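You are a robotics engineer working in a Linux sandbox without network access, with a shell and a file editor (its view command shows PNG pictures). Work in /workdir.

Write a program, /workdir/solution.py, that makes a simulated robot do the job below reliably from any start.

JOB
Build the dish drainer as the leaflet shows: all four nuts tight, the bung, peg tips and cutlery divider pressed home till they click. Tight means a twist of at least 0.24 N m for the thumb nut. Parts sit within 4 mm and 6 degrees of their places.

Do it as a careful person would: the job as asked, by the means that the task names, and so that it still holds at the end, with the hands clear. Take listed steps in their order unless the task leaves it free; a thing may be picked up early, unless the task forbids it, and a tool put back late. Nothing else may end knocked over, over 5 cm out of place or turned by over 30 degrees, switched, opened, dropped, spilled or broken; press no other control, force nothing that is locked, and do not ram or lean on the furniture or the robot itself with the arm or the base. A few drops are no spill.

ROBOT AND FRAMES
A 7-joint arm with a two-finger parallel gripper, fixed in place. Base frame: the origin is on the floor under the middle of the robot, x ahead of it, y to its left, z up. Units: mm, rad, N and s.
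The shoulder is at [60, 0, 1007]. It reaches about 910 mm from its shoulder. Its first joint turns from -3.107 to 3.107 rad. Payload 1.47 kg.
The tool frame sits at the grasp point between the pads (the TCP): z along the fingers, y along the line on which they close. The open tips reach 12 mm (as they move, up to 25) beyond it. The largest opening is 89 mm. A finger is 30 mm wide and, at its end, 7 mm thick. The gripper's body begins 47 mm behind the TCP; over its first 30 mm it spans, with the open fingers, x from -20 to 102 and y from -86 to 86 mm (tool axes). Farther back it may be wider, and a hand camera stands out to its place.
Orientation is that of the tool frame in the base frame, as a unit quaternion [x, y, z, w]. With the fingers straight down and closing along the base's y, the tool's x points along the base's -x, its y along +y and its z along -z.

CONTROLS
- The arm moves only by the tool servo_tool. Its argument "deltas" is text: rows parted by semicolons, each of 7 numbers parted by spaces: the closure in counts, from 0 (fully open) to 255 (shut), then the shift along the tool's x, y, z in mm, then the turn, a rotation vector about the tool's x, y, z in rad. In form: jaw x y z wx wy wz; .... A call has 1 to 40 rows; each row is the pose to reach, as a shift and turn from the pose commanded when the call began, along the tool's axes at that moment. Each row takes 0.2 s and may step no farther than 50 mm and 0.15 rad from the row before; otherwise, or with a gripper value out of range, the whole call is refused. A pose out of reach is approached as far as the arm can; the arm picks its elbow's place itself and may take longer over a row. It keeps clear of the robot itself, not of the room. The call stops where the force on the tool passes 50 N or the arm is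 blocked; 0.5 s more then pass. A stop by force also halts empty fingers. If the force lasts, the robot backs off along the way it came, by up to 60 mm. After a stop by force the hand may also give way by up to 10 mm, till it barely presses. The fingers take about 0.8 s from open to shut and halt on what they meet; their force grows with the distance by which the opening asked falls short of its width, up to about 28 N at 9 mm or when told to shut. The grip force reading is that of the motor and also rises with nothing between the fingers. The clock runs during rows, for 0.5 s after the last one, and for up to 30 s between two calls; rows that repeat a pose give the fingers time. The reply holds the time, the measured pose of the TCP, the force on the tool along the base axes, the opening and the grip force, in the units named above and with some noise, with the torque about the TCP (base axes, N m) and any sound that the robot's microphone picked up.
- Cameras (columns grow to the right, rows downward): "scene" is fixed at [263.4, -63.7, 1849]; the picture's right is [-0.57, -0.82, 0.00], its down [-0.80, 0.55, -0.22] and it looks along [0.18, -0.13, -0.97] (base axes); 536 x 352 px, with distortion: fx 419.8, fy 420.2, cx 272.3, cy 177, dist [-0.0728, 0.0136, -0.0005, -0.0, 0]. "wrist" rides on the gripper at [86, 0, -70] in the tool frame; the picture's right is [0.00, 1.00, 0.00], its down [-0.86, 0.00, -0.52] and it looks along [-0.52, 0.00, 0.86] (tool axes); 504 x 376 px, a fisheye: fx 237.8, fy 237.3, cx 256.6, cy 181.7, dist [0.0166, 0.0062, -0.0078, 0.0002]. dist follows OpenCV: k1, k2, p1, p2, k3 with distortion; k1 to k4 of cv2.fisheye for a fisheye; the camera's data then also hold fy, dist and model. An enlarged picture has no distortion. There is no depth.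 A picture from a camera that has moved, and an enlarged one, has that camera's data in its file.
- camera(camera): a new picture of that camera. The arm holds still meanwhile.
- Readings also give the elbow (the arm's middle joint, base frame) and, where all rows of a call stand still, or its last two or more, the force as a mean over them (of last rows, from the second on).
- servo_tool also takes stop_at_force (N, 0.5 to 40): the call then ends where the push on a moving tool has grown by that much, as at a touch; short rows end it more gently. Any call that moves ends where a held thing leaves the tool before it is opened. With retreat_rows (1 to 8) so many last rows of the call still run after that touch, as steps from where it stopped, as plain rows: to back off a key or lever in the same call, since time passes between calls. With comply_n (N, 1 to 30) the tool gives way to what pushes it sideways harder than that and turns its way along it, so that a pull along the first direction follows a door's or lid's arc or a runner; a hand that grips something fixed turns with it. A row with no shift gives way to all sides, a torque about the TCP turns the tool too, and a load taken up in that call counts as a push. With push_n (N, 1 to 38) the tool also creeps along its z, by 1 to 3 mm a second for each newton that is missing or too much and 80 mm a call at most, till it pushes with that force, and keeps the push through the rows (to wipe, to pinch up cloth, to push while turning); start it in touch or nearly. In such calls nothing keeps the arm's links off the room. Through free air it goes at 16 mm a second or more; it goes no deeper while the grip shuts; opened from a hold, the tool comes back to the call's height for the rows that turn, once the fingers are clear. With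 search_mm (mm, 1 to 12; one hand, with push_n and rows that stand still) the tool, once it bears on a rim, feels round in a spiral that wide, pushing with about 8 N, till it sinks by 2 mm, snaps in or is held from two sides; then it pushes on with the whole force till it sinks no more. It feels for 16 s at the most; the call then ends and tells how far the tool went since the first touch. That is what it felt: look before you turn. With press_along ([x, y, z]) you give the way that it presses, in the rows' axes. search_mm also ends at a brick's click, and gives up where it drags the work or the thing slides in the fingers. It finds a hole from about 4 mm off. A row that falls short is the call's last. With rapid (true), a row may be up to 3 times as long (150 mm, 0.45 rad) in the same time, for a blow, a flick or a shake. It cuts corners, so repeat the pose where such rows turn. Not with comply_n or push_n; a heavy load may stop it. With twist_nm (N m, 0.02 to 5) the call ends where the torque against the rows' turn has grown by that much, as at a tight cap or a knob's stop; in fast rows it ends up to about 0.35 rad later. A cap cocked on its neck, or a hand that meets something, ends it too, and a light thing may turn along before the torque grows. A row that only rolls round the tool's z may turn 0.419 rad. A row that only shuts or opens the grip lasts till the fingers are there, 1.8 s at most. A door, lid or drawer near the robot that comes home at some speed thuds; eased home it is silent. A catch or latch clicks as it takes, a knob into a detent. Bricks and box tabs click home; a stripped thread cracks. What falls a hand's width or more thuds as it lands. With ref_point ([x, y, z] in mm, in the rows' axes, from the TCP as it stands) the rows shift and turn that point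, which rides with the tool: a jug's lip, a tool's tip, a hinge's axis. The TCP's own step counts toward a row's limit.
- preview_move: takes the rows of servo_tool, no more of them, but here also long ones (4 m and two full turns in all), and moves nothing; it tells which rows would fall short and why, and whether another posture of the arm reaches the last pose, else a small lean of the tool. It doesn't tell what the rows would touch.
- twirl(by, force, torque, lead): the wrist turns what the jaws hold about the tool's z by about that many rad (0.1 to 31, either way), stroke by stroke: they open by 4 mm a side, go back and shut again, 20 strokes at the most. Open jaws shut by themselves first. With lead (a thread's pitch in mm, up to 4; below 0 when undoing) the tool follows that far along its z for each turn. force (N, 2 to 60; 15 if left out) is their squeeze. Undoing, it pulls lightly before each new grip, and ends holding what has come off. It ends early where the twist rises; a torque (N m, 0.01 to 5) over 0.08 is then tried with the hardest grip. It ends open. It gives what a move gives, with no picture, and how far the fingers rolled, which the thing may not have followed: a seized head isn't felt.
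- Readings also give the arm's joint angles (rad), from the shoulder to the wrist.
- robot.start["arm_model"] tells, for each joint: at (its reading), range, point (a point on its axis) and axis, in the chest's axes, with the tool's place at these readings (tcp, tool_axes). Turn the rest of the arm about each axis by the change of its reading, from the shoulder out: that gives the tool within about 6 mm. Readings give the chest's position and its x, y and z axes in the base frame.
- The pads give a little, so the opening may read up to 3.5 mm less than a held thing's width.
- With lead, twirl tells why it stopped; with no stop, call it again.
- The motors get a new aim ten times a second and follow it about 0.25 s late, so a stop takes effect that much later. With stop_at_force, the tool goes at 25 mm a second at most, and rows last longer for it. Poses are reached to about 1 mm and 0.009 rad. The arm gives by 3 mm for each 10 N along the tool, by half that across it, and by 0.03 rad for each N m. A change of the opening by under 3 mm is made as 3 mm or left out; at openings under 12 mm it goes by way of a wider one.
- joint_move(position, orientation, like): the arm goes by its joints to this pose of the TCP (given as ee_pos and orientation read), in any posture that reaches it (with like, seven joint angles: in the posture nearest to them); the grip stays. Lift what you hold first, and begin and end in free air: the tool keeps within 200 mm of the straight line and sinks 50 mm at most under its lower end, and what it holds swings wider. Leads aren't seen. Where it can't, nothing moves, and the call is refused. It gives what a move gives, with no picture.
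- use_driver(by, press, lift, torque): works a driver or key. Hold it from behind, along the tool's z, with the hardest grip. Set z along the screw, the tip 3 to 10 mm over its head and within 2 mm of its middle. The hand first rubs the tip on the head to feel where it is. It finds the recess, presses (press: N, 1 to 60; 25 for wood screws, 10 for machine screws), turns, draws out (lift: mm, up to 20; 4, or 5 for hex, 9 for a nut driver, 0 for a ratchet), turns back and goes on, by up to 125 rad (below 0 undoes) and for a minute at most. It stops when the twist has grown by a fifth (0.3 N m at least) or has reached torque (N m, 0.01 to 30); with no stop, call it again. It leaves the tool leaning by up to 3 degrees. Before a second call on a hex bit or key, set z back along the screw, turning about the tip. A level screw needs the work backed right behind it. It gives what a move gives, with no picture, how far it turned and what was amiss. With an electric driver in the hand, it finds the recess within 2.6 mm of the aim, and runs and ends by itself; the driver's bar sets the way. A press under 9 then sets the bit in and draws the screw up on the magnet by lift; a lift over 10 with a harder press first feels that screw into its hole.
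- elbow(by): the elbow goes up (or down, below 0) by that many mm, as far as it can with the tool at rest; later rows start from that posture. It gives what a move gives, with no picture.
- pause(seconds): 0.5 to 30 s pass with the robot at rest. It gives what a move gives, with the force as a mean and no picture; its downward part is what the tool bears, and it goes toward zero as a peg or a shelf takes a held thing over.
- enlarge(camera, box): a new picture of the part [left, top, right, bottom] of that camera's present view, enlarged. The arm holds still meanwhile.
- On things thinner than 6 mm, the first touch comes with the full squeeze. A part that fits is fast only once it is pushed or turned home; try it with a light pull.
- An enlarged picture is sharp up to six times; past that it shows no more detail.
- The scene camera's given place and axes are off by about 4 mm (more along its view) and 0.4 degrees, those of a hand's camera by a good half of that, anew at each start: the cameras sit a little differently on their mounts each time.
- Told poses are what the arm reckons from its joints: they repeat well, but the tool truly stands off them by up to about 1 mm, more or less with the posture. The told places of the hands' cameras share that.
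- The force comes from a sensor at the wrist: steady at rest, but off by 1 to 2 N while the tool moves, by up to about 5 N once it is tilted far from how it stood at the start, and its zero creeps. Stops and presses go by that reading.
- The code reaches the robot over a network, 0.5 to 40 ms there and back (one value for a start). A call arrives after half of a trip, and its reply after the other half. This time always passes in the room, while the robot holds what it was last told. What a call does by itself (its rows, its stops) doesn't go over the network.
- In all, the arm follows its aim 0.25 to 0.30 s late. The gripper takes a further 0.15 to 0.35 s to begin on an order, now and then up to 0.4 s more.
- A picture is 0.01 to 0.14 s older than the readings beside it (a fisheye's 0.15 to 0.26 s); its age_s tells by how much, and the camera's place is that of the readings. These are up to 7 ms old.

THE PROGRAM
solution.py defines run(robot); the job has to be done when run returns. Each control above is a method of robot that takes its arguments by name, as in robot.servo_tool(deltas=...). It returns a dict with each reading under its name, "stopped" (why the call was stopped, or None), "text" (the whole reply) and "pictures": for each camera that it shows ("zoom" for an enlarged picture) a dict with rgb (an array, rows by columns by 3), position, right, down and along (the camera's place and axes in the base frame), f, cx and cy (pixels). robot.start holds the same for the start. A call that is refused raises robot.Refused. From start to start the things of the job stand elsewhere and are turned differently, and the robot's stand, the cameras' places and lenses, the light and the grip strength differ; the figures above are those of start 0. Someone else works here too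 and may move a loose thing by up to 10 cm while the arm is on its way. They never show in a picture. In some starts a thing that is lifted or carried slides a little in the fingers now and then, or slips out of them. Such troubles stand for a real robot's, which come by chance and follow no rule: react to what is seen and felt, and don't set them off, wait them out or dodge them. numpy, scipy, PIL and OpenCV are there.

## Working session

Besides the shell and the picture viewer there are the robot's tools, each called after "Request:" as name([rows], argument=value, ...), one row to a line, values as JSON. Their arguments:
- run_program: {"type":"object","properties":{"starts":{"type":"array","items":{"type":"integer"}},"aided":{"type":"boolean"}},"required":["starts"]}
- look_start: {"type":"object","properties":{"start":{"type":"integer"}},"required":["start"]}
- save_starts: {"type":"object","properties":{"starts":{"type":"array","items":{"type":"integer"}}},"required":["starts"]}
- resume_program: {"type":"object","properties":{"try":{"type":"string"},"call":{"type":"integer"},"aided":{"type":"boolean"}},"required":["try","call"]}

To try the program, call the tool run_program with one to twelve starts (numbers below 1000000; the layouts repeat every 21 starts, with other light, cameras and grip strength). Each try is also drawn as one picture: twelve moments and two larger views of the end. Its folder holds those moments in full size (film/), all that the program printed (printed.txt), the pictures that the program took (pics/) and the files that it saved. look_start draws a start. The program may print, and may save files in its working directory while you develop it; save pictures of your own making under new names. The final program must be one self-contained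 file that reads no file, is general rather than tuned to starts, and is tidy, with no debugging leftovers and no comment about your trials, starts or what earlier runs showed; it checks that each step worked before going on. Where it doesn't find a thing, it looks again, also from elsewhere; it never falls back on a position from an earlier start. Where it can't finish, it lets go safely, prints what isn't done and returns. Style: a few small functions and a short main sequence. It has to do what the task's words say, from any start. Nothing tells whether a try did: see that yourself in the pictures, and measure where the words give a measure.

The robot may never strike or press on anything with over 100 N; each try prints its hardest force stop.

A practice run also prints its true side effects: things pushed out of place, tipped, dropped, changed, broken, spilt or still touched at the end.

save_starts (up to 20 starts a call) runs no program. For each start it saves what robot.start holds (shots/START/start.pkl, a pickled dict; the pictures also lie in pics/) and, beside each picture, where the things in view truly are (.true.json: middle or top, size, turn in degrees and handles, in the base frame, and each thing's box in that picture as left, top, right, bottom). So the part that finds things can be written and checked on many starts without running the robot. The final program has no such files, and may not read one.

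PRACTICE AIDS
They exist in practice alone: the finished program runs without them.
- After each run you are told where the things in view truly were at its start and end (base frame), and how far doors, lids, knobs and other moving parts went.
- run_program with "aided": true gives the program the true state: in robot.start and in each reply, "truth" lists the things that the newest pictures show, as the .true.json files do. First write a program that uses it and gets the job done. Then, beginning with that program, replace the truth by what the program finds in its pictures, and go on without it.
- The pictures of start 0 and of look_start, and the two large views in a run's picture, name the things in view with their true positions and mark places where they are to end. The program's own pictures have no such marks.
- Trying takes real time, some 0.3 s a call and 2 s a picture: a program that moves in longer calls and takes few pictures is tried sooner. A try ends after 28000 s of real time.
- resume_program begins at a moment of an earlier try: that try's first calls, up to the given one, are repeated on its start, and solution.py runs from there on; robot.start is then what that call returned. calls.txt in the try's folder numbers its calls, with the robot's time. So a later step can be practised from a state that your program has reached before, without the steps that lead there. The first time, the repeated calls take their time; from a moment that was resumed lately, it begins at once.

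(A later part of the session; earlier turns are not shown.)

View /workdir/dev/t.png

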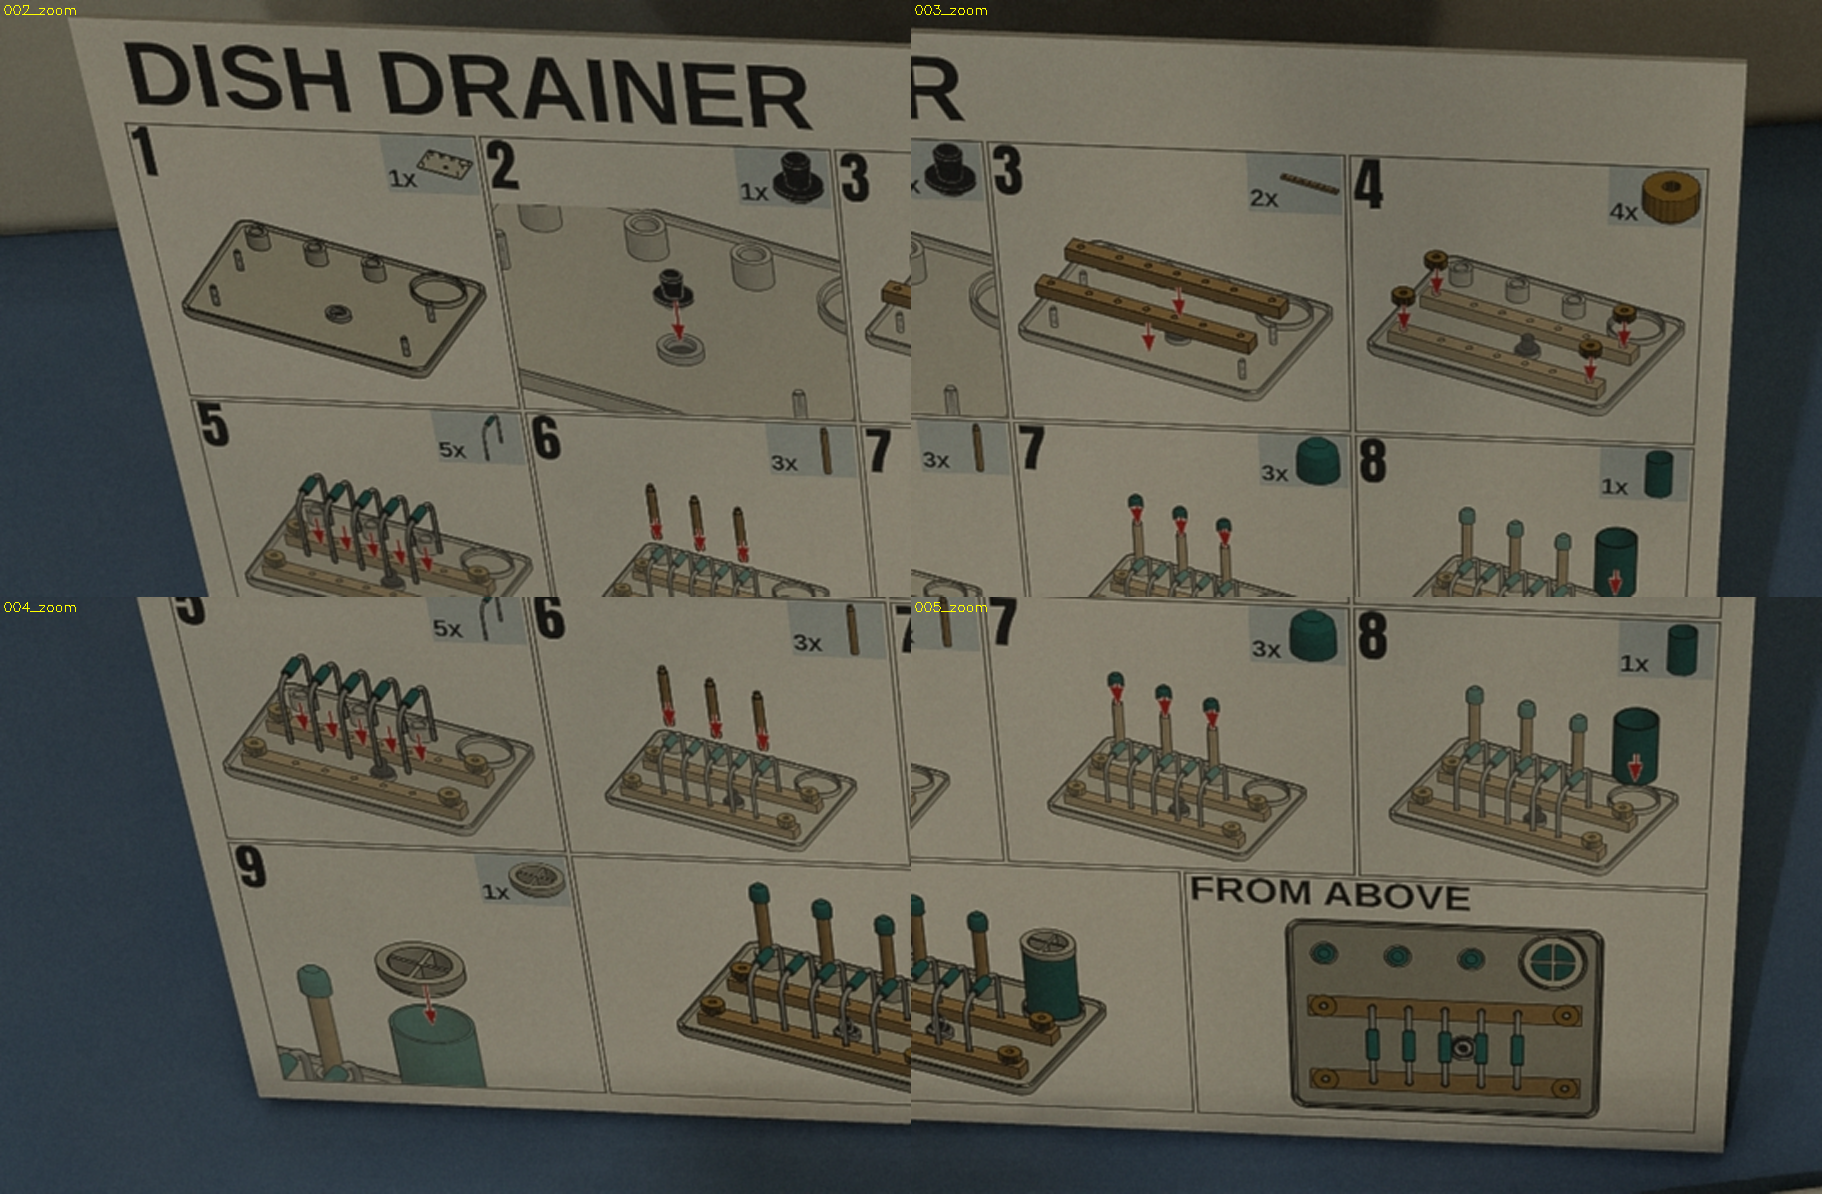

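View /workdir/dev/t2.png

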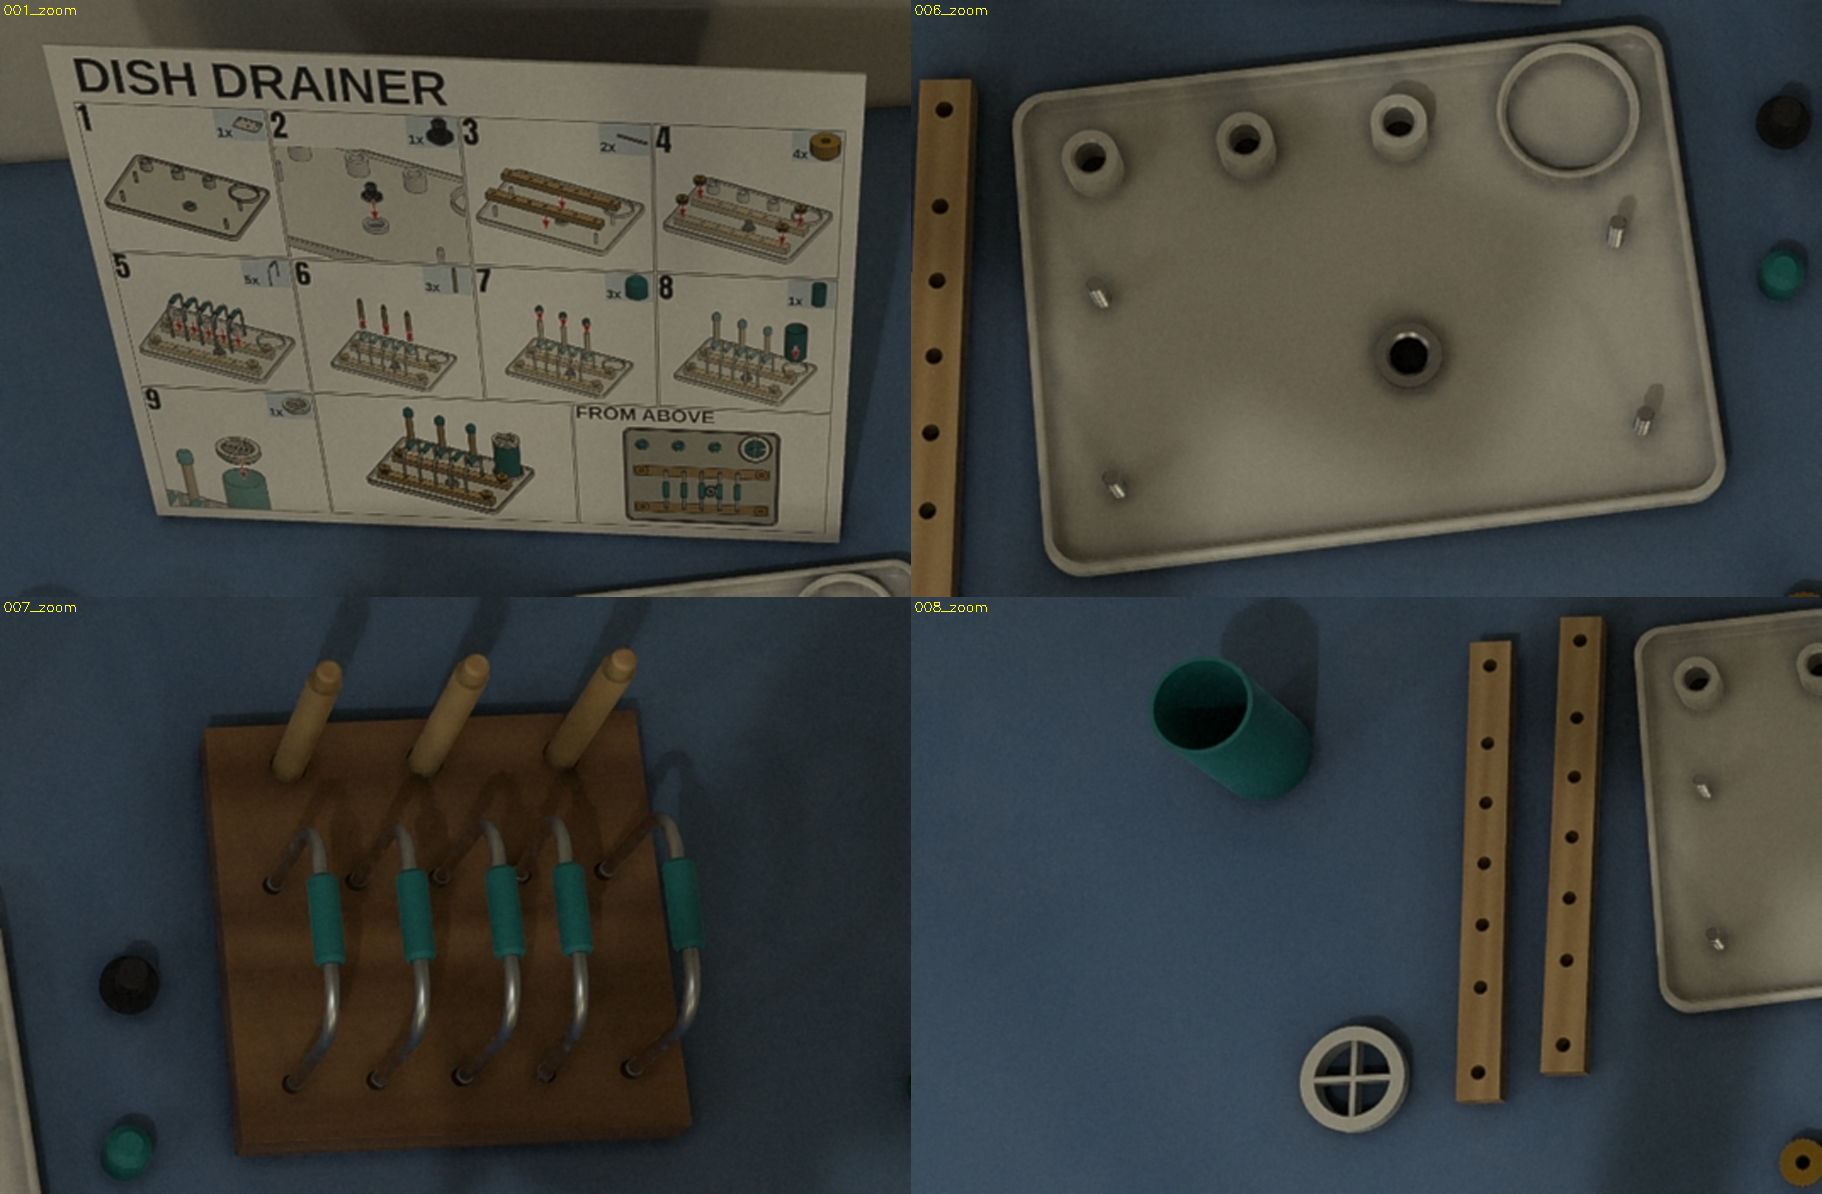

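View /workdir/runs/003_start7/film.png

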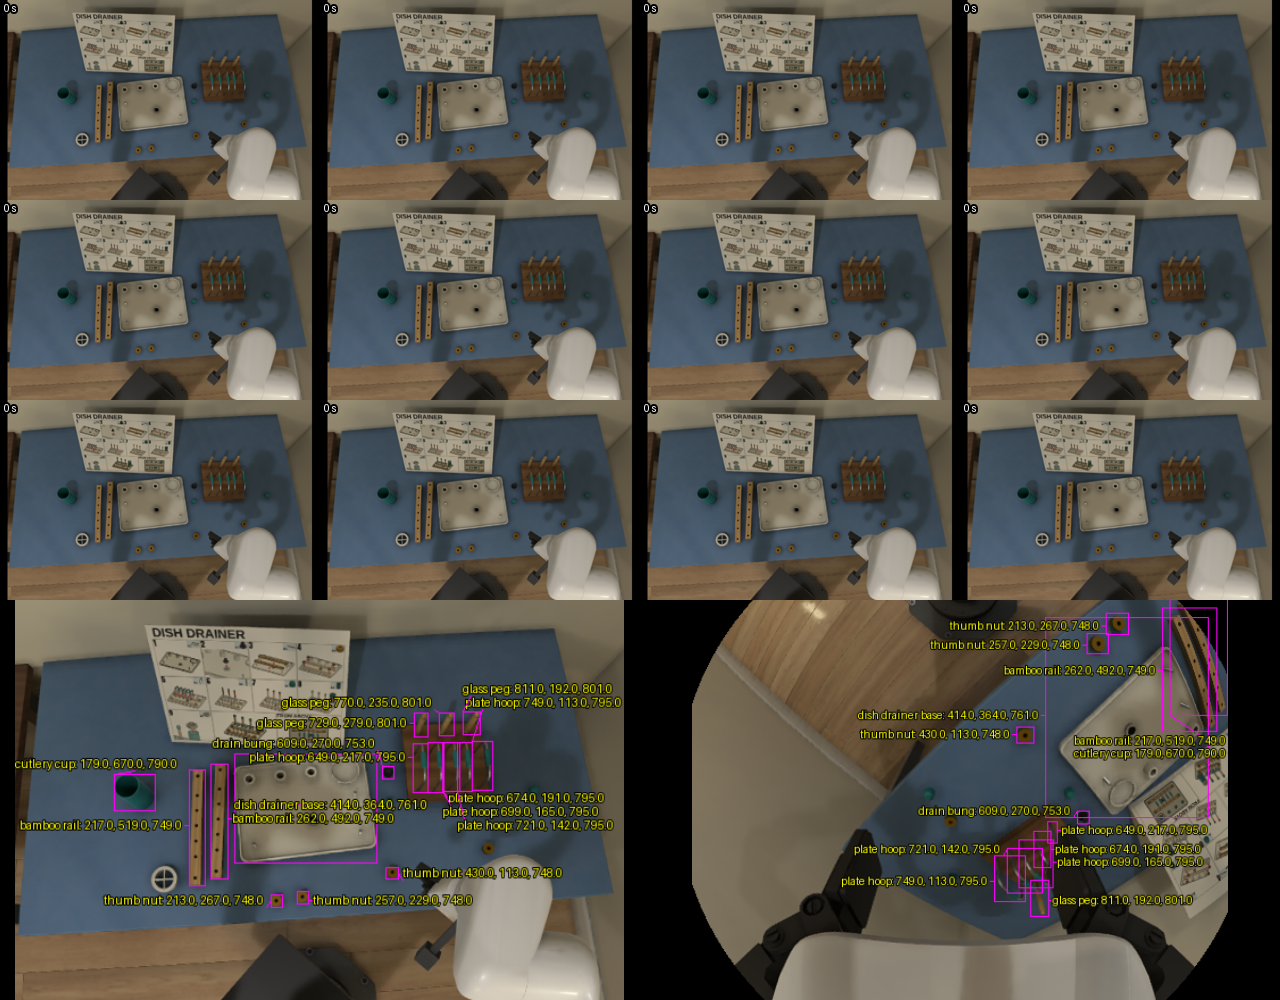

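```bash
cd /workdir; cat > dev/stats.py <<'E'
import json,pickle,numpy as np
for s in range(20):
    T={}
    for c in ['scene','wrist']:
        for t in json.load(open(f'shots/{s}/pics/000_{c}.true.json'))['things']:
            T[(t['name'],tuple(t['centre']))]=t
    d=pickle.load(open(f'shots/{s}/start.pkl','rb'))
    b=[t for t in T.values() if 'base' in t['name']][0]
    a=np.radians(b['yaw']);R=np.array([[np.cos(a),np.sin(a)],[-np.sin(a),np.cos(a)]])
    print(s,'base',b['centre'],b['yaw'],'r',round(np.hypot(b['centre'][0]-60,b['centre'][1])),'shoulder in base',np.round(R@(np.array([60,0])-b['centre'][:2])),'sh',d['arm_model']['point'][0],d['chest position'],d['joint angles'])
    o=''
    for t in T.values():
        if t is b: continue
        l=R@(np.array(t['centre'][:2])-b['centre'][:2])
        o+=f" {t['name'].split()[-1]}({l[0]:.0f},{l[1]:.0f} r{np.hypot(t['centre'][0]-60,t['centre'][1]):.0f}"+(f" y{(t['yaw']-b['yaw']+90)%180-90:.0f} t{t['tilt']}" if 'rail' in t['name'] or 'hoop' in t['name'] else '')+")"
    print('   ',o)
E
python3 dev/stats.py
```

```text
0 base [542.0, -187.0, 761.0] -86.0 r 517 shoulder in base [-220. -468.] sh [60.0, 0.0, 0.0] [-0.0, 0.1, 1006.9] [-1.196, -0.215, -0.01, 2.087, -0.003, 1.269, 1.936]
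     rail(-235,-5 r463 y-83 t0) rail(-327,76 r554 y83 t0) hoop(258,-70 r622 y-5 t3) hoop(294,-73 r648 y-5 t3) hoop(329,-76 r675 y-5 t3) hoop(361,-78 r700 y-5 t3) hoop(401,-82 r731 y-5 t3) peg(277,29 r702) peg(336,24 r742) peg(396,18 r785) cup(-416,73 r575) bung(-175,-257 r215) nut(-131,-194 r288) nut(167,-225 r457) nut(-28,-213 r320)
1 base [427.0, 306.0, 761.0] -52.0 r 478 shoulder in base [  15. -478.] sh [60.0, 0.0, 0.0] [-0.1, 0.0, 1006.9] [0.721, 0.031, 0.031, 1.712, -0.002, 1.396, -2.389]
     rail(-223,43 r573 y-88 t0) rail(-299,35 r601 y88 t0) hoop(259,17 r551 y2 t3) hoop(295,18 r569 y2 t3) hoop(331,21 r590 y2 t3) hoop(362,22 r608 y2 t3) hoop(403,23 r633 y2 t3) peg(265,118 r646) peg(324,120 r673) peg(385,122 r704) cup(-394,91 r700) bung(195,-146 r377) nut(-256,-128 r443) nut(-334,-182 r457) nut(313,-132 r457)
2 base [530.0, -153.0, 761.0] -86.0 r 494 shoulder in base [-185. -458.] sh [60.0, 0.0, 0.0] [0.0, -0.2, 1006.9] [-1.044, -0.218, -0.002, 2.149, 0.0, 1.211, 2.096]
     rail(-218,8 r468 y85 t0) rail(-283,19 r487 y89 t0) hoop(273,-67 r602 y2 t3) hoop(309,-66 r631 y2 t3) hoop(345,-64 r661 y2 t3) hoop(376,-63 r687 y2 t3) hoop(418,-62 r721 y2 t3) peg(280,34 r677) peg(339,35 r720) peg(400,37 r767) cup(-459,7 r539) bung(-16,-156 r346) nut(-322,-194 r298) nut(269,-184 r530) nut(100,-178 r400)
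3 base [506.0, 443.0, 761.0] -48.0 r 629 shoulder in base [  31. -628.] sh [60.0, 0.0, 0.0] [-0.1, 0.0, 1007.1] [1.197, -0.079, 0.052, 2.016, 0.003, 1.203, -1.892]
     rail(-197,-59 r613 y-87 t0) rail(-253,-86 r611 y-89 t0) hoop(295,-61 r625 y11 t3) hoop(331,-54 r647 y11 t3) hoop(366,-48 r670 y11 t3) hoop(397,-42 r691 y11 t3) hoop(437,-34 r719 y11 t3) peg(286,38 r714) peg(345,50 r747) peg(404,62 r784) cup(-478,-151 r697) bung(386,-177 r574) nut(76,-179 r451) nut(-107,-210 r440) nut(-66,-159 r479)
4 base [417.0, 325.0, 761.0] -45.0 r 483 shoulder in base [ -23. -482.] sh [60.0, 0.0, 0.0] [-0.0, -0.0, 1007.0] [0.845, -0.234, -0.22, 2.046, -0.052, 1.323, -2.498]
     rail(-325,169 r718 y84 t0) rail(-207,-53 r467 y87 t0) hoop(288,-22 r555 y-2 t3) hoop(323,-23 r575 y-2 t3) hoop(360,-25 r596 y-2 t3) hoop(391,-26 r616 y-2 t3) hoop(432,-28 r643 y-2 t3) peg(301,78 r647) peg(361,75 r676) peg(421,73 r710) cup(-344,-165 r452) bung(273,-174 r427) nut(142,-177 r346) nut(-262,-54 r491) nut(202,-117 r429)
5 base [534.0, 296.0, 761.0] -52.0 r 559 shoulder in base [ -59. -556.] sh [60.0, 0.0, 0.0] [0.1, -0.2, 1007.0] [0.831, 0.042, 0.01, 1.74, 0.0, 1.36, -2.3]
     rail(-199,-131 r447 y-76 t0) rail(-270,-126 r479 y-82 t0) hoop(235,-77 r562 y3 t3) hoop(271,-74 r583 y3 t3) hoop(307,-73 r605 y3 t3) hoop(338,-71 r626 y3 t3) hoop(378,-70 r654 y3 t3) peg(239,24 r652) peg(300,26 r683) peg(360,30 r720) cup(-354,14 r642) bung(132,-193 r410) nut(-330,-197 r450) nut(18,-193 r371) nut(308,-190 r518)
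6 base [537.0, 259.0, 761.0] -44.0 r 543 shoulder in base [-163. -518.] sh [60.0, 0.0, 0.0] [0.0, 0.0, 1006.9] [1.009, 0.04, -0.002, 1.906, 0.0, 1.196, -2.135]
     rail(-243,127 r649 y-85 t0) rail(-317,6 r545 y-86 t0) hoop(221,-22 r627 y1 t3) hoop(257,-21 r650 y1 t3) hoop(292,-21 r674 y1 t3) hoop(324,-21 r696 y1 t3) hoop(365,-20 r726 y1 t3) peg(230,79 r714) peg(289,79 r749) peg(349,80 r787) cup(-523,-4 r627) bung(-8,-187 r365) nut(-208,-68 r452) nut(-168,-212 r306) nut(272,-150 r570)
7 base [414.0, 364.0, 761.0] -42.0 r 508 shoulder in base [ -20. -507.] sh [60.0, 0.0, 0.0] [-0.2, 0.0, 1007.0] [1.265, -0.862, -0.757, 2.122, -0.553, 1.698, -2.508]
     rail(-199,-7 r532 y84 t0) rail(-250,-17 r542 y85 t0) hoop(273,48 r628 y-5 t3) hoop(309,45 r643 y-5 t3) hoop(345,43 r660 y-5 t3) hoop(377,40 r676 y-5 t3) hoop(417,38 r698 y-5 t3) peg(291,148 r725) peg(351,142 r748) peg(410,138 r775) cup(-379,70 r680) bung(208,61 r612) nut(-84,-207 r308) nut(180,-176 r387) nut(-26,-205 r302)
8 base [459.0, -183.0, 761.0] -89.0 r 439 shoulder in base [-190. -396.] sh [60.0, 0.0, 0.0] [0.0, -0.0, 1007.0] [-1.422, -0.407, 0.003, 2.253, 0.0, 1.293, 1.721]
     rail(-189,-34 r362 y89 t0) rail(-237,76 r474 y-86 t0) hoop(264,-48 r572 y-3 t3) hoop(300,-50 r600 y-3 t3) hoop(336,-52 r628 y-3 t3) hoop(367,-54 r653 y-3 t3) hoop(408,-56 r688 y-3 t3) peg(280,51 r648) peg(340,48 r691) peg(400,44 r736) cup(-370,20 r453) bung(294,-225 r513) nut(127,-202 r372) nut(-259,-161 r245) nut(47,-223 r293)
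9 base [527.0, 320.0, 761.0] -49.0 r 566 shoulder in base [ -65. -562.] sh [60.0, 0.0, 0.0] [0.1, 0.1, 1007.0] [1.272, -0.916, -0.691, 2.187, -0.539, 1.717, -2.423]
     rail(-202,-15 r565 y-84 t0) rail(-278,-90 r519 y87 t0) hoop(255,-95 r567 y12 t3) hoop(291,-87 r594 y12 t3) hoop(325,-80 r620 y12 t3) hoop(356,-74 r645 y12 t3) hoop(397,-65 r678 y12 t3) peg(244,5 r646) peg(303,18 r687) peg(362,30 r730) cup(-377,-117 r544) bung(356,-201 r555) nut(-125,-204 r364) nut(86,-165 r425) nut(168,-170 r456)
10 base [463.0, -190.0, 761.0] -87.0 r 446 shoulder in base [-211. -393.] sh [60.0, 0.0, 0.0] [-0.1, 0.0, 1006.9] [-0.995, -0.147, 0.567, 2.049, 0.084, 1.218, 2.679]
     rail(-192,28 r421 y86 t0) rail(-296,30 r431 y81 t0) hoop(267,-84 r569 y0 t3) hoop(303,-85 r599 y0 t3) hoop(339,-85 r630 y0 t3) hoop(370,-84 r658 y0 t3) hoop(411,-85 r694 y0 t3) peg(277,16 r636) peg(337,15 r683) peg(396,15 r731) cup(-395,-19 r416) bung(471,-91 r746) nut(-34,-180 r276) nut(187,-173 r455) nut(-139,-176 r228)
11 base [499.0, -117.0, 761.0] -90.0 r 454 shoulder in base [-117. -439.] sh [60.0, 0.0, 0.0] [0.1, -0.1, 1007.1] [-1.335, -0.426, -0.003, 2.36, -0.002, 1.206, 1.805]
     rail(-224,45 r496 y-88 t0) rail(-391,-188 r372 y2 t0) hoop(306,-48 r576 y-6 t3) hoop(342,-52 r600 y-6 t3) hoop(378,-55 r626 y-6 t3) hoop(409,-58 r649 y-6 t3) hoop(450,-62 r681 y-6 t3) peg(326,50 r660) peg(385,45 r697) peg(445,39 r738) cup(-328,-83 r414) bung(68,-170 r326) nut(-72,-196 r247) nut(250,-185 r446) nut(196,-85 r473)
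12 base [473.0, 411.0, 761.0] -53.0 r 583 shoulder in base [  80. -577.] sh [60.0, 0.0, 0.0] [0.0, -0.0, 1007.1] [1.606, -0.567, -1.253, 1.948, -0.543, 1.417, -2.642]
     rail(-204,-131 r529 y-90 t0) rail(-323,-66 r651 y-71 t0) hoop(279,-55 r559 y11 t3) hoop(314,-49 r578 y11 t3) hoop(349,-42 r600 y11 t3) hoop(380,-36 r619 y11 t3) hoop(420,-29 r646 y11 t3) peg(269,45 r650) peg(329,56 r681) peg(388,67 r714) cup(-453,-226 r638) bung(306,-193 r446) nut(-91,-201 r413) nut(186,-144 r446) nut(90,-183 r394)
13 base [466.0, 335.0, 761.0] -45.0 r 526 shoulder in base [ -50. -524.] sh [60.0, 0.0, 0.0] [0.0, 0.1, 1007.1] [-1.756, -0.756, 1.052, 2.012, 0.637, 1.567, 2.29]
     rail(-201,-10 r536 y-88 t0) rail(-304,-30 r556 y80 t0) hoop(265,-54 r566 y-7 t3) hoop(301,-58 r584 y-7 t3) hoop(337,-62 r602 y-7 t3) hoop(368,-66 r620 y-7 t3) hoop(409,-71 r645 y-7 t3) peg(286,45 r661) peg(346,37 r687) peg(406,30 r717) cup(-403,13 r642) bung(78,-224 r326) nut(197,-98 r492) nut(11,-228 r303) nut(-41,-187 r337)
14 base [457.0, 316.0, 761.0] -45.0 r 507 shoulder in base [ -57. -504.] sh [60.0, 0.0, 0.0] [-0.0, -0.0, 1006.9] [1.63, -0.7, -1.04, 2.03, -0.59, 1.525, -2.396]
     rail(-186,-90 r434 y-89 t0) rail(-474,-87 r590 y-11 t0) hoop(292,-26 r592 y-8 t3) hoop(328,-31 r610 y-8 t3) hoop(363,-35 r630 y-8 t3) hoop(395,-40 r648 y-8 t3) hoop(434,-45 r672 y-8 t3) peg(315,71 r685) peg(375,64 r713) peg(433,56 r745) cup(-274,159 r698) bung(210,43 r609) nut(-29,-172 r334) nut(209,-130 r459) nut(180,-218 r372)
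15 base [540.0, -102.0, 761.0] -83.0 r 491 shoulder in base [-160. -464.] sh [60.0, 0.0, 0.0] [0.1, -0.0, 1006.9] [-0.77, 0.014, -0.023, 1.89, 0.0, 1.237, 2.349]
     rail(-214,-94 r374 y83 t0) rail(-261,11 r485 y77 t0) hoop(232,-67 r558 y-11 t3) hoop(267,-73 r579 y-11 t3) hoop(303,-79 r601 y-11 t3) hoop(333,-85 r622 y-11 t3) hoop(373,-93 r649 y-11 t3) peg(260,31 r648) peg(319,19 r680) peg(378,8 r715) cup(-417,109 r628) bung(282,-267 r483) nut(-386,-133 r401) nut(-30,-165 r326) nut(100,-209 r364)
16 base [478.0, 366.0, 761.0] -45.0 r 556 shoulder in base [ -37. -554.] sh [60.0, 0.0, 0.0] [0.0, -0.1, 1007.0] [1.456, -0.73, -1.014, 2.054, -0.604, 1.534, -2.538]
     rail(-240,-48 r546 y-85 t0) rail(-482,0 r711 y9 t0) hoop(243,-75 r555 y0 t3) hoop(280,-75 r575 y0 t3) hoop(315,-75 r595 y0 t3) hoop(347,-76 r614 y0 t3) hoop(387,-75 r640 y0 t3) peg(254,25 r648) peg(313,25 r677) peg(373,24 r709) cup(-333,194 r805) bung(323,-186 r515) nut(19,-193 r366) nut(-179,-168 r412) nut(153,-164 r434)
17 base [454.0, -186.0, 761.0] -89.0 r 436 shoulder in base [-193. -391.] sh [60.0, 0.0, 0.0] [-0.0, 0.1, 1007.0] [-0.227, 0.024, -0.216, 1.977, 0.005, 1.14, 2.697]
     rail(-192,-29 r362 y89 t0) rail(-282,-68 r335 y-88 t0) hoop(308,-75 r592 y1 t3) hoop(344,-75 r623 y1 t3) hoop(380,-74 r655 y1 t3) hoop(411,-73 r682 y1 t3) hoop(452,-72 r719 y1 t3) peg(314,25 r656) peg(375,26 r704) peg(435,27 r754) cup(-364,89 r510) bung(497,-226 r709) nut(-93,-202 r213) nut(66,-208 r317) nut(-40,-191 r251)
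18 base [546.0, 94.0, 761.0] 91.0 r 495 shoulder in base [-86. 488.] sh [60.0, 0.0, 0.0] [0.1, 0.0, 1007.0] [-0.56, 0.012, -0.058, 1.826, 0.002, 1.304, 2.524]
     rail(203,46 r527 y-85 t0) rail(297,-157 r750 y83 t0) hoop(-270,-57 r575 y-17 t3) hoop(-305,-47 r578 y-17 t3) hoop(-340,-36 r582 y-17 t3) hoop(-370,-28 r588 y-17 t3) hoop(-408,-16 r598 y-17 t3) peg(-308,-150 r675) peg(-365,-133 r680) peg(-423,-116 r691) cup(456,191 r618) bung(-387,232 r395) nut(88,159 r371) nut(302,34 r597) nut(-62,202 r286)
19 base [487.0, -31.0, 761.0] -90.0 r 428 shoulder in base [ -31. -427.] sh [60.0, 0.0, 0.0] [0.0, 0.0, 1007.1] [-0.791, 0.003, -0.033, 1.885, 0.0, 1.253, 2.318]
     rail(-213,69 r528 y86 t0) rail(-309,45 r548 y79 t0) hoop(302,122 r642 y-24 t3) hoop(335,107 r647 y-24 t3) hoop(368,92 r655 y-24 t3) hoop(396,79 r662 y-24 t3) hoop(433,62 r674 y-24 t3) peg(352,209 r742) peg(407,184 r752) peg(461,159 r765) cup(-414,1 r574) bung(164,179 r637) nut(-113,190 r622) nut(78,-180 r270) nut(244,-63 r456)
```

Request:
save_starts(starts=[20,21,22,23,24,25,26,27,28,29,30,31,32,33,34,35,36,37,38,39])

```text
shots/20: start.pkl, pics/000_scene.true.json, pics/000_wrist.true.json
shots/21: start.pkl, pics/000_scene.true.json, pics/000_wrist.true.json
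shots/22: start.pkl, pics/000_scene.true.json, pics/000_wrist.true.json
shots/23: start.pkl, pics/000_scene.true.json, pics/000_wrist.true.json
shots/24: start.pkl, pics/000_scene.true.json, pics/000_wrist.true.json
shots/25: start.pkl, pics/000_scene.true.json, pics/000_wrist.true.json
shots/26: start.pkl, pics/000_scene.true.json, pics/000_wrist.true.json
shots/27: start.pkl, pics/000_scene.true.json, pics/000_wrist.true.json
shots/28: start.pkl, pics/000_scene.true.json, pics/000_wrist.true.json
shots/29: start.pkl, pics/000_scene.true.json, pics/000_wrist.true.json
shots/30: start.pkl, pics/000_scene.true.json, pics/000_wrist.true.json
shots/31: start.pkl, pics/000_scene.true.json, pics/000_wrist.true.json
shots/32: start.pkl, pics/000_scene.true.json, pics/000_wrist.true.json
shots/33: start.pkl, pics/000_scene.true.json, pics/000_wrist.true.json
shots/34: start.pkl, pics/000_scene.true.json, pics/000_wrist.true.json
shots/35: start.pkl, pics/000_scene.true.json, pics/000_wrist.true.json
shots/36: start.pkl, pics/000_scene.true.json, pics/000_wrist.true.json
shots/37: start.pkl, pics/000_scene.true.json, pics/000_wrist.true.json
shots/38: start.pkl, pics/000_scene.true.json, pics/000_wrist.true.json
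shots/39: start.pkl, pics/000_scene.true.json, pics/000_wrist.true.json
```

```bash
cd /workdir; sed -i 's/range(20)/range(18,40)/' dev/stats.py; python3 dev/stats.py | cut -c1-420; python3 - <<'E'
import pickle, numpy as np, cv2
ims=[]
for s in [18,19,20,21,22,39]:
    d=pickle.load(open(f'shots/{s}/start.pkl','rb'))
    im=d['pictures']['scene']['rgb'][:,:,::-1].copy()
    cv2.putText(im,str(s),(5,25),0,0.8,(0,255,255),2)
    ims.append(im)
cv2.imwrite('dev/t.png',np.vstack([np.hstack(ims[i:i+3]) for i in range(0,len(ims),3)]))
E
```

```text
18 base [546.0, 94.0, 761.0] 91.0 r 495 shoulder in base [-86. 488.] sh [60.0, 0.0, 0.0] [0.1, 0.0, 1007.0] [-0.56, 0.012, -0.058, 1.826, 0.002, 1.304, 2.524]
     rail(203,46 r527 y-85 t0) rail(297,-157 r750 y83 t0) hoop(-270,-57 r575 y-17 t3) hoop(-305,-47 r578 y-17 t3) hoop(-340,-36 r582 y-17 t3) hoop(-370,-28 r588 y-17 t3) hoop(-408,-16 r598 y-17 t3) peg(-308,-150 r675) peg(-365,-133 r680) peg(-423,-116 r691) cup(456,191 r618) bung(-387,232 r395) nut(88,159 r371) nut(302,34 r597) nut(-62,202 r286)
19 base [487.0, -31.0, 761.0] -90.0 r 428 shoulder in base [ -31. -427.] sh [60.0, 0.0, 0.0] [0.0, 0.0, 1007.1] [-0.791, 0.003, -0.033, 1.885, 0.0, 1.253, 2.318]
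     rail(-213,69 r528 y86 t0) rail(-309,45 r548 y79 t0) hoop(302,122 r642 y-24 t3) hoop(335,107 r647 y-24 t3) hoop(368,92 r655 y-24 t3) hoop(396,79 r662 y-24 t3) hoop(433,62 r674 y-24 t3) peg(352,209 r742) peg(407,184 r752) peg(461,159 r765) cup(-414,1 r574) bung(164,179 r637) nut(-113,190 r622) nut(78,-180 r270) nut(244,-63 r456)
20 base [473.0, -45.0, 761.0] -90.0 r 415 shoulder in base [ -45. -413.] sh [60.0, 0.0, 0.0] [0.0, 0.0, 1007.2] [1.658, -0.576, -1.168, 2.044, -0.536, 1.377, -2.47]
     rail(-206,15 r457 y-89 t0) rail(-311,32 r518 y89 t0) hoop(284,-17 r515 y-1 t3) hoop(320,-18 r538 y-1 t3) hoop(356,-18 r563 y-1 t3) hoop(387,-19 r585 y-1 t3) hoop(427,-20 r614 y-1 t3) peg(295,83 r601) peg(355,82 r636) peg(415,80 r674) cup(-391,-2 r537) bung(49,-164 r266) nut(-27,-167 r247) nut(199,-153 r357) nut(201,-39 r448)
21 base [542.0, -187.0, 761.0] -86.0 r 517 shoulder in base [-220. -468.] sh [60.0, 0.0, 0.0] [0.0, -0.0, 1006.9] [1.168, -0.66, -0.543, 2.164, -0.321, 1.562, -2.417]
     rail(-235,-5 r463 y-83 t0) rail(-327,76 r554 y83 t0) hoop(258,-70 r622 y-5 t3) hoop(294,-73 r648 y-5 t3) hoop(329,-76 r675 y-5 t3) hoop(361,-78 r700 y-5 t3) hoop(401,-82 r731 y-5 t3) peg(277,29 r702) peg(336,24 r742) peg(396,18 r785) cup(-416,73 r575) bung(-175,-257 r215) nut(-131,-194 r288) nut(167,-225 r457) nut(-28,-213 r320)
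22 base [427.0, 306.0, 761.0] -52.0 r 478 shoulder in base [  15. -478.] sh [60.0, 0.0, 0.0] [0.0, 0.0, 1006.9] [1.0, -0.499, -0.393, 2.176, -0.187, 1.436, -2.466]
     rail(-223,43 r573 y-88 t0) rail(-299,35 r601 y88 t0) hoop(259,18 r552 y2 t3) hoop(295,18 r569 y2 t3) hoop(331,21 r590 y2 t3) hoop(362,22 r608 y2 t3) hoop(403,23 r633 y2 t3) peg(265,118 r646) peg(324,120 r673) peg(384,123 r704) cup(-394,91 r701) bung(195,-146 r377) nut(-256,-128 r442) nut(-334,-182 r457) nut(312,-131 r456)
23 base [530.0, -153.0, 761.0] -86.0 r 494 shoulder in base [-185. -458.] sh [60.0, 0.0, 0.0] [-0.2, 0.1, 1007.0] [0.972, -0.693, -0.663, 2.217, -0.405, 1.51, -2.684]
     rail(-218,8 r468 y85 t0) rail(-283,19 r487 y89 t0) hoop(274,-67 r603 y2 t3) hoop(309,-66 r631 y2 t3) hoop(345,-64 r661 y2 t3) hoop(376,-63 r687 y2 t3) hoop(418,-62 r721 y2 t3) peg(280,34 r677) peg(339,35 r720) peg(400,37 r767) cup(-459,7 r539) bung(-16,-156 r346) nut(-322,-194 r298) nut(269,-184 r530) nut(100,-178 r400)
24 base [506.0, 443.0, 761.0] -48.0 r 629 shoulder in base [  31. -628.] sh [60.0, 0.0, 0.0] [-0.2, 0.1, 1007.0] [0.997, -0.414, 0.0, 2.199, 0.0, 1.356, -2.147]
     rail(-197,-59 r613 y-87 t0) rail(-253,-86 r611 y-89 t0) hoop(295,-61 r625 y11 t3) hoop(331,-54 r647 y11 t3) hoop(366,-48 r670 y11 t3) hoop(397,-42 r691 y11 t3) hoop(437,-34 r719 y11 t3) peg(286,38 r714) peg(345,50 r747) peg(404,62 r784) cup(-478,-151 r697) bung(386,-177 r574) nut(76,-179 r451) nut(-107,-210 r440) nut(-66,-159 r479)
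25 base [417.0, 325.0, 761.0] -45.0 r 483 shoulder in base [ -23. -482.] sh [60.0, 0.0, 0.0] [-0.1, -0.1, 1007.0] [1.506, -0.642, -1.11, 1.906, -0.567, 1.559, -2.642]
     rail(-325,169 r718 y84 t0) rail(-207,-53 r467 y87 t0) hoop(288,-22 r555 y-2 t3) hoop(323,-23 r575 y-2 t3) hoop(360,-25 r596 y-2 t3) hoop(391,-26 r616 y-2 t3) hoop(432,-28 r643 y-2 t3) peg(301,78 r647) peg(361,75 r676) peg(421,73 r710) cup(-344,-165 r452) bung(273,-174 r427) nut(142,-177 r346) nut(-262,-54 r491) nut(202,-117 r429)
26 base [534.0, 296.0, 761.0] -52.0 r 559 shoulder in base [ -59. -556.] sh [60.0, 0.0, 0.0] [0.0, -0.0, 1007.1] [1.564, -0.789, -1.114, 2.145, -0.696, 1.45, -2.438]
     rail(-199,-131 r447 y-76 t0) rail(-270,-126 r479 y-82 t0) hoop(235,-77 r562 y3 t3) hoop(271,-74 r583 y3 t3) hoop(307,-73 r605 y3 t3) hoop(338,-71 r626 y3 t3) hoop(378,-70 r654 y3 t3) peg(239,24 r652) peg(300,26 r683) peg(360,30 r720) cup(-354,14 r642) bung(132,-193 r410) nut(-330,-197 r450) nut(18,-193 r371) nut(308,-190 r518)
27 base [537.0, 259.0, 761.0] -44.0 r 543 shoulder in base [-163. -518.] sh [60.0, 0.0, 0.0] [-0.1, 0.1, 1007.0] [1.363, -0.731, -1.127, 2.169, -0.66, 1.388, -2.641]
     rail(-243,127 r649 y-85 t0) rail(-317,6 r545 y-86 t0) hoop(221,-22 r627 y1 t3) hoop(257,-21 r650 y1 t3) hoop(292,-21 r674 y1 t3) hoop(324,-21 r696 y1 t3) hoop(365,-20 r726 y1 t3) peg(230,79 r714) peg(289,79 r749) peg(349,80 r787) cup(-523,-4 r627) bung(-8,-187 r365) nut(-208,-68 r452) nut(-168,-212 r306) nut(272,-150 r570)
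28 base [414.0, 364.0, 761.0] -42.0 r 508 shoulder in base [ -20. -507.] sh [60.0, 0.0, 0.0] [-0.1, 0.0, 1007.1] [1.37, -0.466, -0.007, 2.199, -0.003, 1.41, -1.778]
     rail(-199,-7 r532 y84 t0) rail(-250,-17 r542 y85 t0) hoop(273,48 r628 y-5 t3) hoop(309,45 r643 y-5 t3) hoop(345,43 r660 y-5 t3) hoop(377,40 r676 y-5 t3) hoop(417,38 r698 y-5 t3) peg(291,148 r725) peg(351,142 r748) peg(410,138 r775) cup(-379,70 r680) bung(208,61 r612) nut(-84,-207 r308) nut(180,-176 r387) nut(-26,-205 r302)
29 base [459.0, -183.0, 761.0] -89.0 r 439 shoulder in base [-190. -396.] sh [60.0, 0.0, 0.0] [-0.1, 0.0, 1007.0] [-0.836, -0.002, -0.009, 1.801, 0.0, 1.344, 2.297]
     rail(-189,-34 r362 y89 t0) rail(-237,76 r474 y-86 t0) hoop(264,-48 r572 y-3 t3) hoop(300,-50 r600 y-3 t3) hoop(336,-52 r628 y-3 t3) hoop(367,-54 r653 y-3 t3) hoop(408,-56 r688 y-3 t3) peg(280,51 r648) peg(340,48 r691) peg(400,44 r736) cup(-370,20 r453) bung(294,-225 r513) nut(127,-202 r372) nut(-259,-161 r245) nut(47,-223 r293)
30 base [527.0, 320.0, 761.0] -49.0 r 566 shoulder in base [ -65. -562.] sh [60.0, 0.0, 0.0] [0.1, 0.1, 1006.9] [1.274, -0.386, -0.648, 2.018, -0.232, 1.44, -2.447]
     rail(-203,-16 r564 y-84 t0) rail(-278,-90 r519 y87 t0) hoop(255,-95 r567 y12 t3) hoop(290,-87 r594 y12 t3) hoop(325,-80 r620 y12 t3) hoop(356,-74 r645 y12 t3) hoop(396,-64 r678 y12 t3) peg(244,5 r646) peg(303,18 r687) peg(362,30 r730) cup(-377,-117 r544) bung(356,-201 r555) nut(-125,-204 r364) nut(85,-164 r426) nut(168,-170 r456)
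31 base [463.0, -190.0, 761.0] -87.0 r 446 shoulder in base [-211. -393.] sh [60.0, 0.0, 0.0] [0.0, 0.1, 1007.1] [-1.019, -0.148, 0.002, 1.894, 0.0, 1.398, 2.124]
     rail(-192,28 r421 y86 t0) rail(-296,30 r431 y81 t0) hoop(267,-84 r569 y0 t3) hoop(303,-85 r599 y0 t3) hoop(339,-85 r630 y0 t3) hoop(370,-84 r658 y0 t3) hoop(411,-85 r694 y0 t3) peg(277,16 r636) peg(337,15 r683) peg(396,15 r731) cup(-395,-19 r416) bung(471,-91 r746) nut(-34,-180 r276) nut(187,-173 r455) nut(-139,-176 r228)
32 base [499.0, -117.0, 761.0] -90.0 r 454 shoulder in base [-117. -439.] sh [60.0, 0.0, 0.0] [0.2, -0.2, 1007.1] [1.637, -0.59, -1.031, 2.096, -0.506, 1.398, -2.356]
     rail(-224,45 r496 y-88 t0) rail(-391,-188 r372 y2 t0) hoop(306,-48 r576 y-6 t3) hoop(342,-52 r600 y-6 t3) hoop(378,-55 r626 y-6 t3) hoop(409,-58 r649 y-6 t3) hoop(450,-62 r681 y-6 t3) peg(326,50 r660) peg(385,45 r697) peg(445,39 r738) cup(-328,-83 r414) bung(68,-170 r326) nut(-72,-196 r247) nut(250,-185 r446) nut(196,-85 r473)
33 base [473.0, 411.0, 761.0] -53.0 r 583 shoulder in base [  80. -577.] sh [60.0, 0.0, 0.0] [0.1, -0.0, 1007.1] [1.536, -0.644, -1.213, 2.077, -0.609, 1.363, -2.597]
     rail(-204,-131 r529 y-90 t0) rail(-323,-66 r651 y-71 t0) hoop(279,-55 r559 y11 t3) hoop(314,-49 r578 y11 t3) hoop(349,-42 r600 y11 t3) hoop(380,-36 r619 y11 t3) hoop(420,-29 r646 y11 t3) peg(269,45 r650) peg(329,56 r681) peg(388,67 r714) cup(-453,-226 r638) bung(306,-193 r446) nut(-91,-201 r413) nut(186,-144 r446) nut(90,-183 r394)
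34 base [466.0, 335.0, 761.0] -45.0 r 526 shoulder in base [ -50. -524.] sh [60.0, 0.0, 0.0] [-0.1, 0.2, 1007.0] [1.196, -0.789, -0.714, 2.224, -0.485, 1.571, -2.494]
     rail(-201,-10 r536 y-88 t0) rail(-303,-30 r555 y80 t0) hoop(265,-54 r566 y-7 t3) hoop(301,-58 r584 y-7 t3) hoop(337,-63 r602 y-7 t3) hoop(368,-66 r620 y-7 t3) hoop(409,-71 r645 y-7 t3) peg(287,44 r660) peg(346,37 r687) peg(406,30 r717) cup(-402,13 r642) bung(78,-224 r326) nut(197,-98 r492) nut(11,-228 r303) nut(-41,-187 r337)
35 base [457.0, 316.0, 761.0] -45.0 r 507 shoulder in base [ -57. -504.] sh [60.0, 0.0, 0.0] [-0.1, -0.0, 1007.0] [0.73, 0.037, 0.03, 1.829, -0.002, 1.276, -2.382]
     rail(-186,-90 r434 y-89 t0) rail(-474,-87 r590 y-11 t0) hoop(292,-26 r592 y-8 t3) hoop(328,-31 r610 y-8 t3) hoop(364,-36 r630 y-8 t3) hoop(395,-40 r648 y-8 t3) hoop(435,-46 r672 y-8 t3) peg(315,71 r685) peg(375,64 r713) peg(434,55 r745) cup(-274,159 r698) bung(210,43 r609) nut(-28,-173 r333) nut(209,-130 r459) nut(180,-218 r372)
36 base [540.0, -102.0, 761.0] -83.0 r 491 shoulder in base [-160. -464.] sh [60.0, 0.0, 0.0] [0.0, -0.0, 1007.1] [-0.744, -0.236, 0.171, 2.039, 0.042, 1.339, 2.555]
     rail(-214,-94 r374 y83 t0) rail(-260,11 r485 y77 t0) hoop(232,-67 r558 y-11 t3) hoop(267,-73 r579 y-11 t3) hoop(303,-79 r601 y-11 t3) hoop(334,-85 r622 y-11 t3) hoop(373,-93 r649 y-11 t3) peg(261,29 r648) peg(319,19 r680) peg(378,8 r715) cup(-417,109 r628) bung(282,-267 r483) nut(-386,-133 r401) nut(-29,-165 r327) nut(100,-209 r364)
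37 base [478.0, 366.0, 761.0] -45.0 r 556 shoulder in base [ -37. -554.] sh [60.0, 0.0, 0.0] [-0.2, 0.1, 1006.9] [-0.805, -0.258, 0.34, 1.953, 0.086, 1.431, 2.655]
     rail(-240,-48 r546 y-85 t0) rail(-482,0 r711 y9 t0) hoop(244,-76 r555 y0 t3) hoop(280,-75 r575 y0 t3) hoop(316,-76 r595 y0 t3) hoop(347,-76 r614 y0 t3) hoop(388,-76 r640 y0 t3) peg(254,25 r648) peg(313,25 r677) peg(374,25 r710) cup(-333,194 r805) bung(323,-186 r515) nut(19,-193 r366) nut(-179,-168 r412) nut(153,-164 r434)
38 base [454.0, -186.0, 761.0] -89.0 r 436 shoulder in base [-193. -391.] sh [60.0, 0.0, 0.0] [0.2, -0.1, 1007.0] [-0.672, -0.22, 0.017, 1.93, 0.003, 1.429, 2.487]
     rail(-192,-29 r362 y89 t0) rail(-282,-68 r335 y-88 t0) hoop(308,-75 r592 y1 t3) hoop(344,-75 r623 y1 t3) hoop(380,-74 r655 y1 t3) hoop(411,-73 r682 y1 t3) hoop(452,-72 r719 y1 t3) peg(314,25 r656) peg(375,26 r704) peg(435,27 r754) cup(-364,89 r510) bung(497,-226 r709) nut(-93,-202 r213) nut(66,-208 r317) nut(-40,-191 r251)
39 base [546.0, 94.0, 761.0] 91.0 r 495 shoulder in base [-86. 488.] sh [60.0, 0.0, 0.0] [0.0, 0.1, 1006.9] [-1.012, 0.037, 0.382, 1.927, -0.014, 1.18, 2.517]
     rail(203,46 r527 y-85 t0) rail(297,-157 r750 y83 t0) hoop(-270,-57 r575 y-17 t3) hoop(-305,-47 r578 y-17 t3) hoop(-340,-36 r582 y-17 t3) hoop(-370,-28 r588 y-17 t3) hoop(-408,-16 r598 y-17 t3) peg(-308,-150 r675) peg(-365,-133 r680) peg(-423,-116 r691) cup(456,191 r618) bung(-387,232 r395) nut(88,159 r371) nut(302,34 r597) nut(-62,202 r286)
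```

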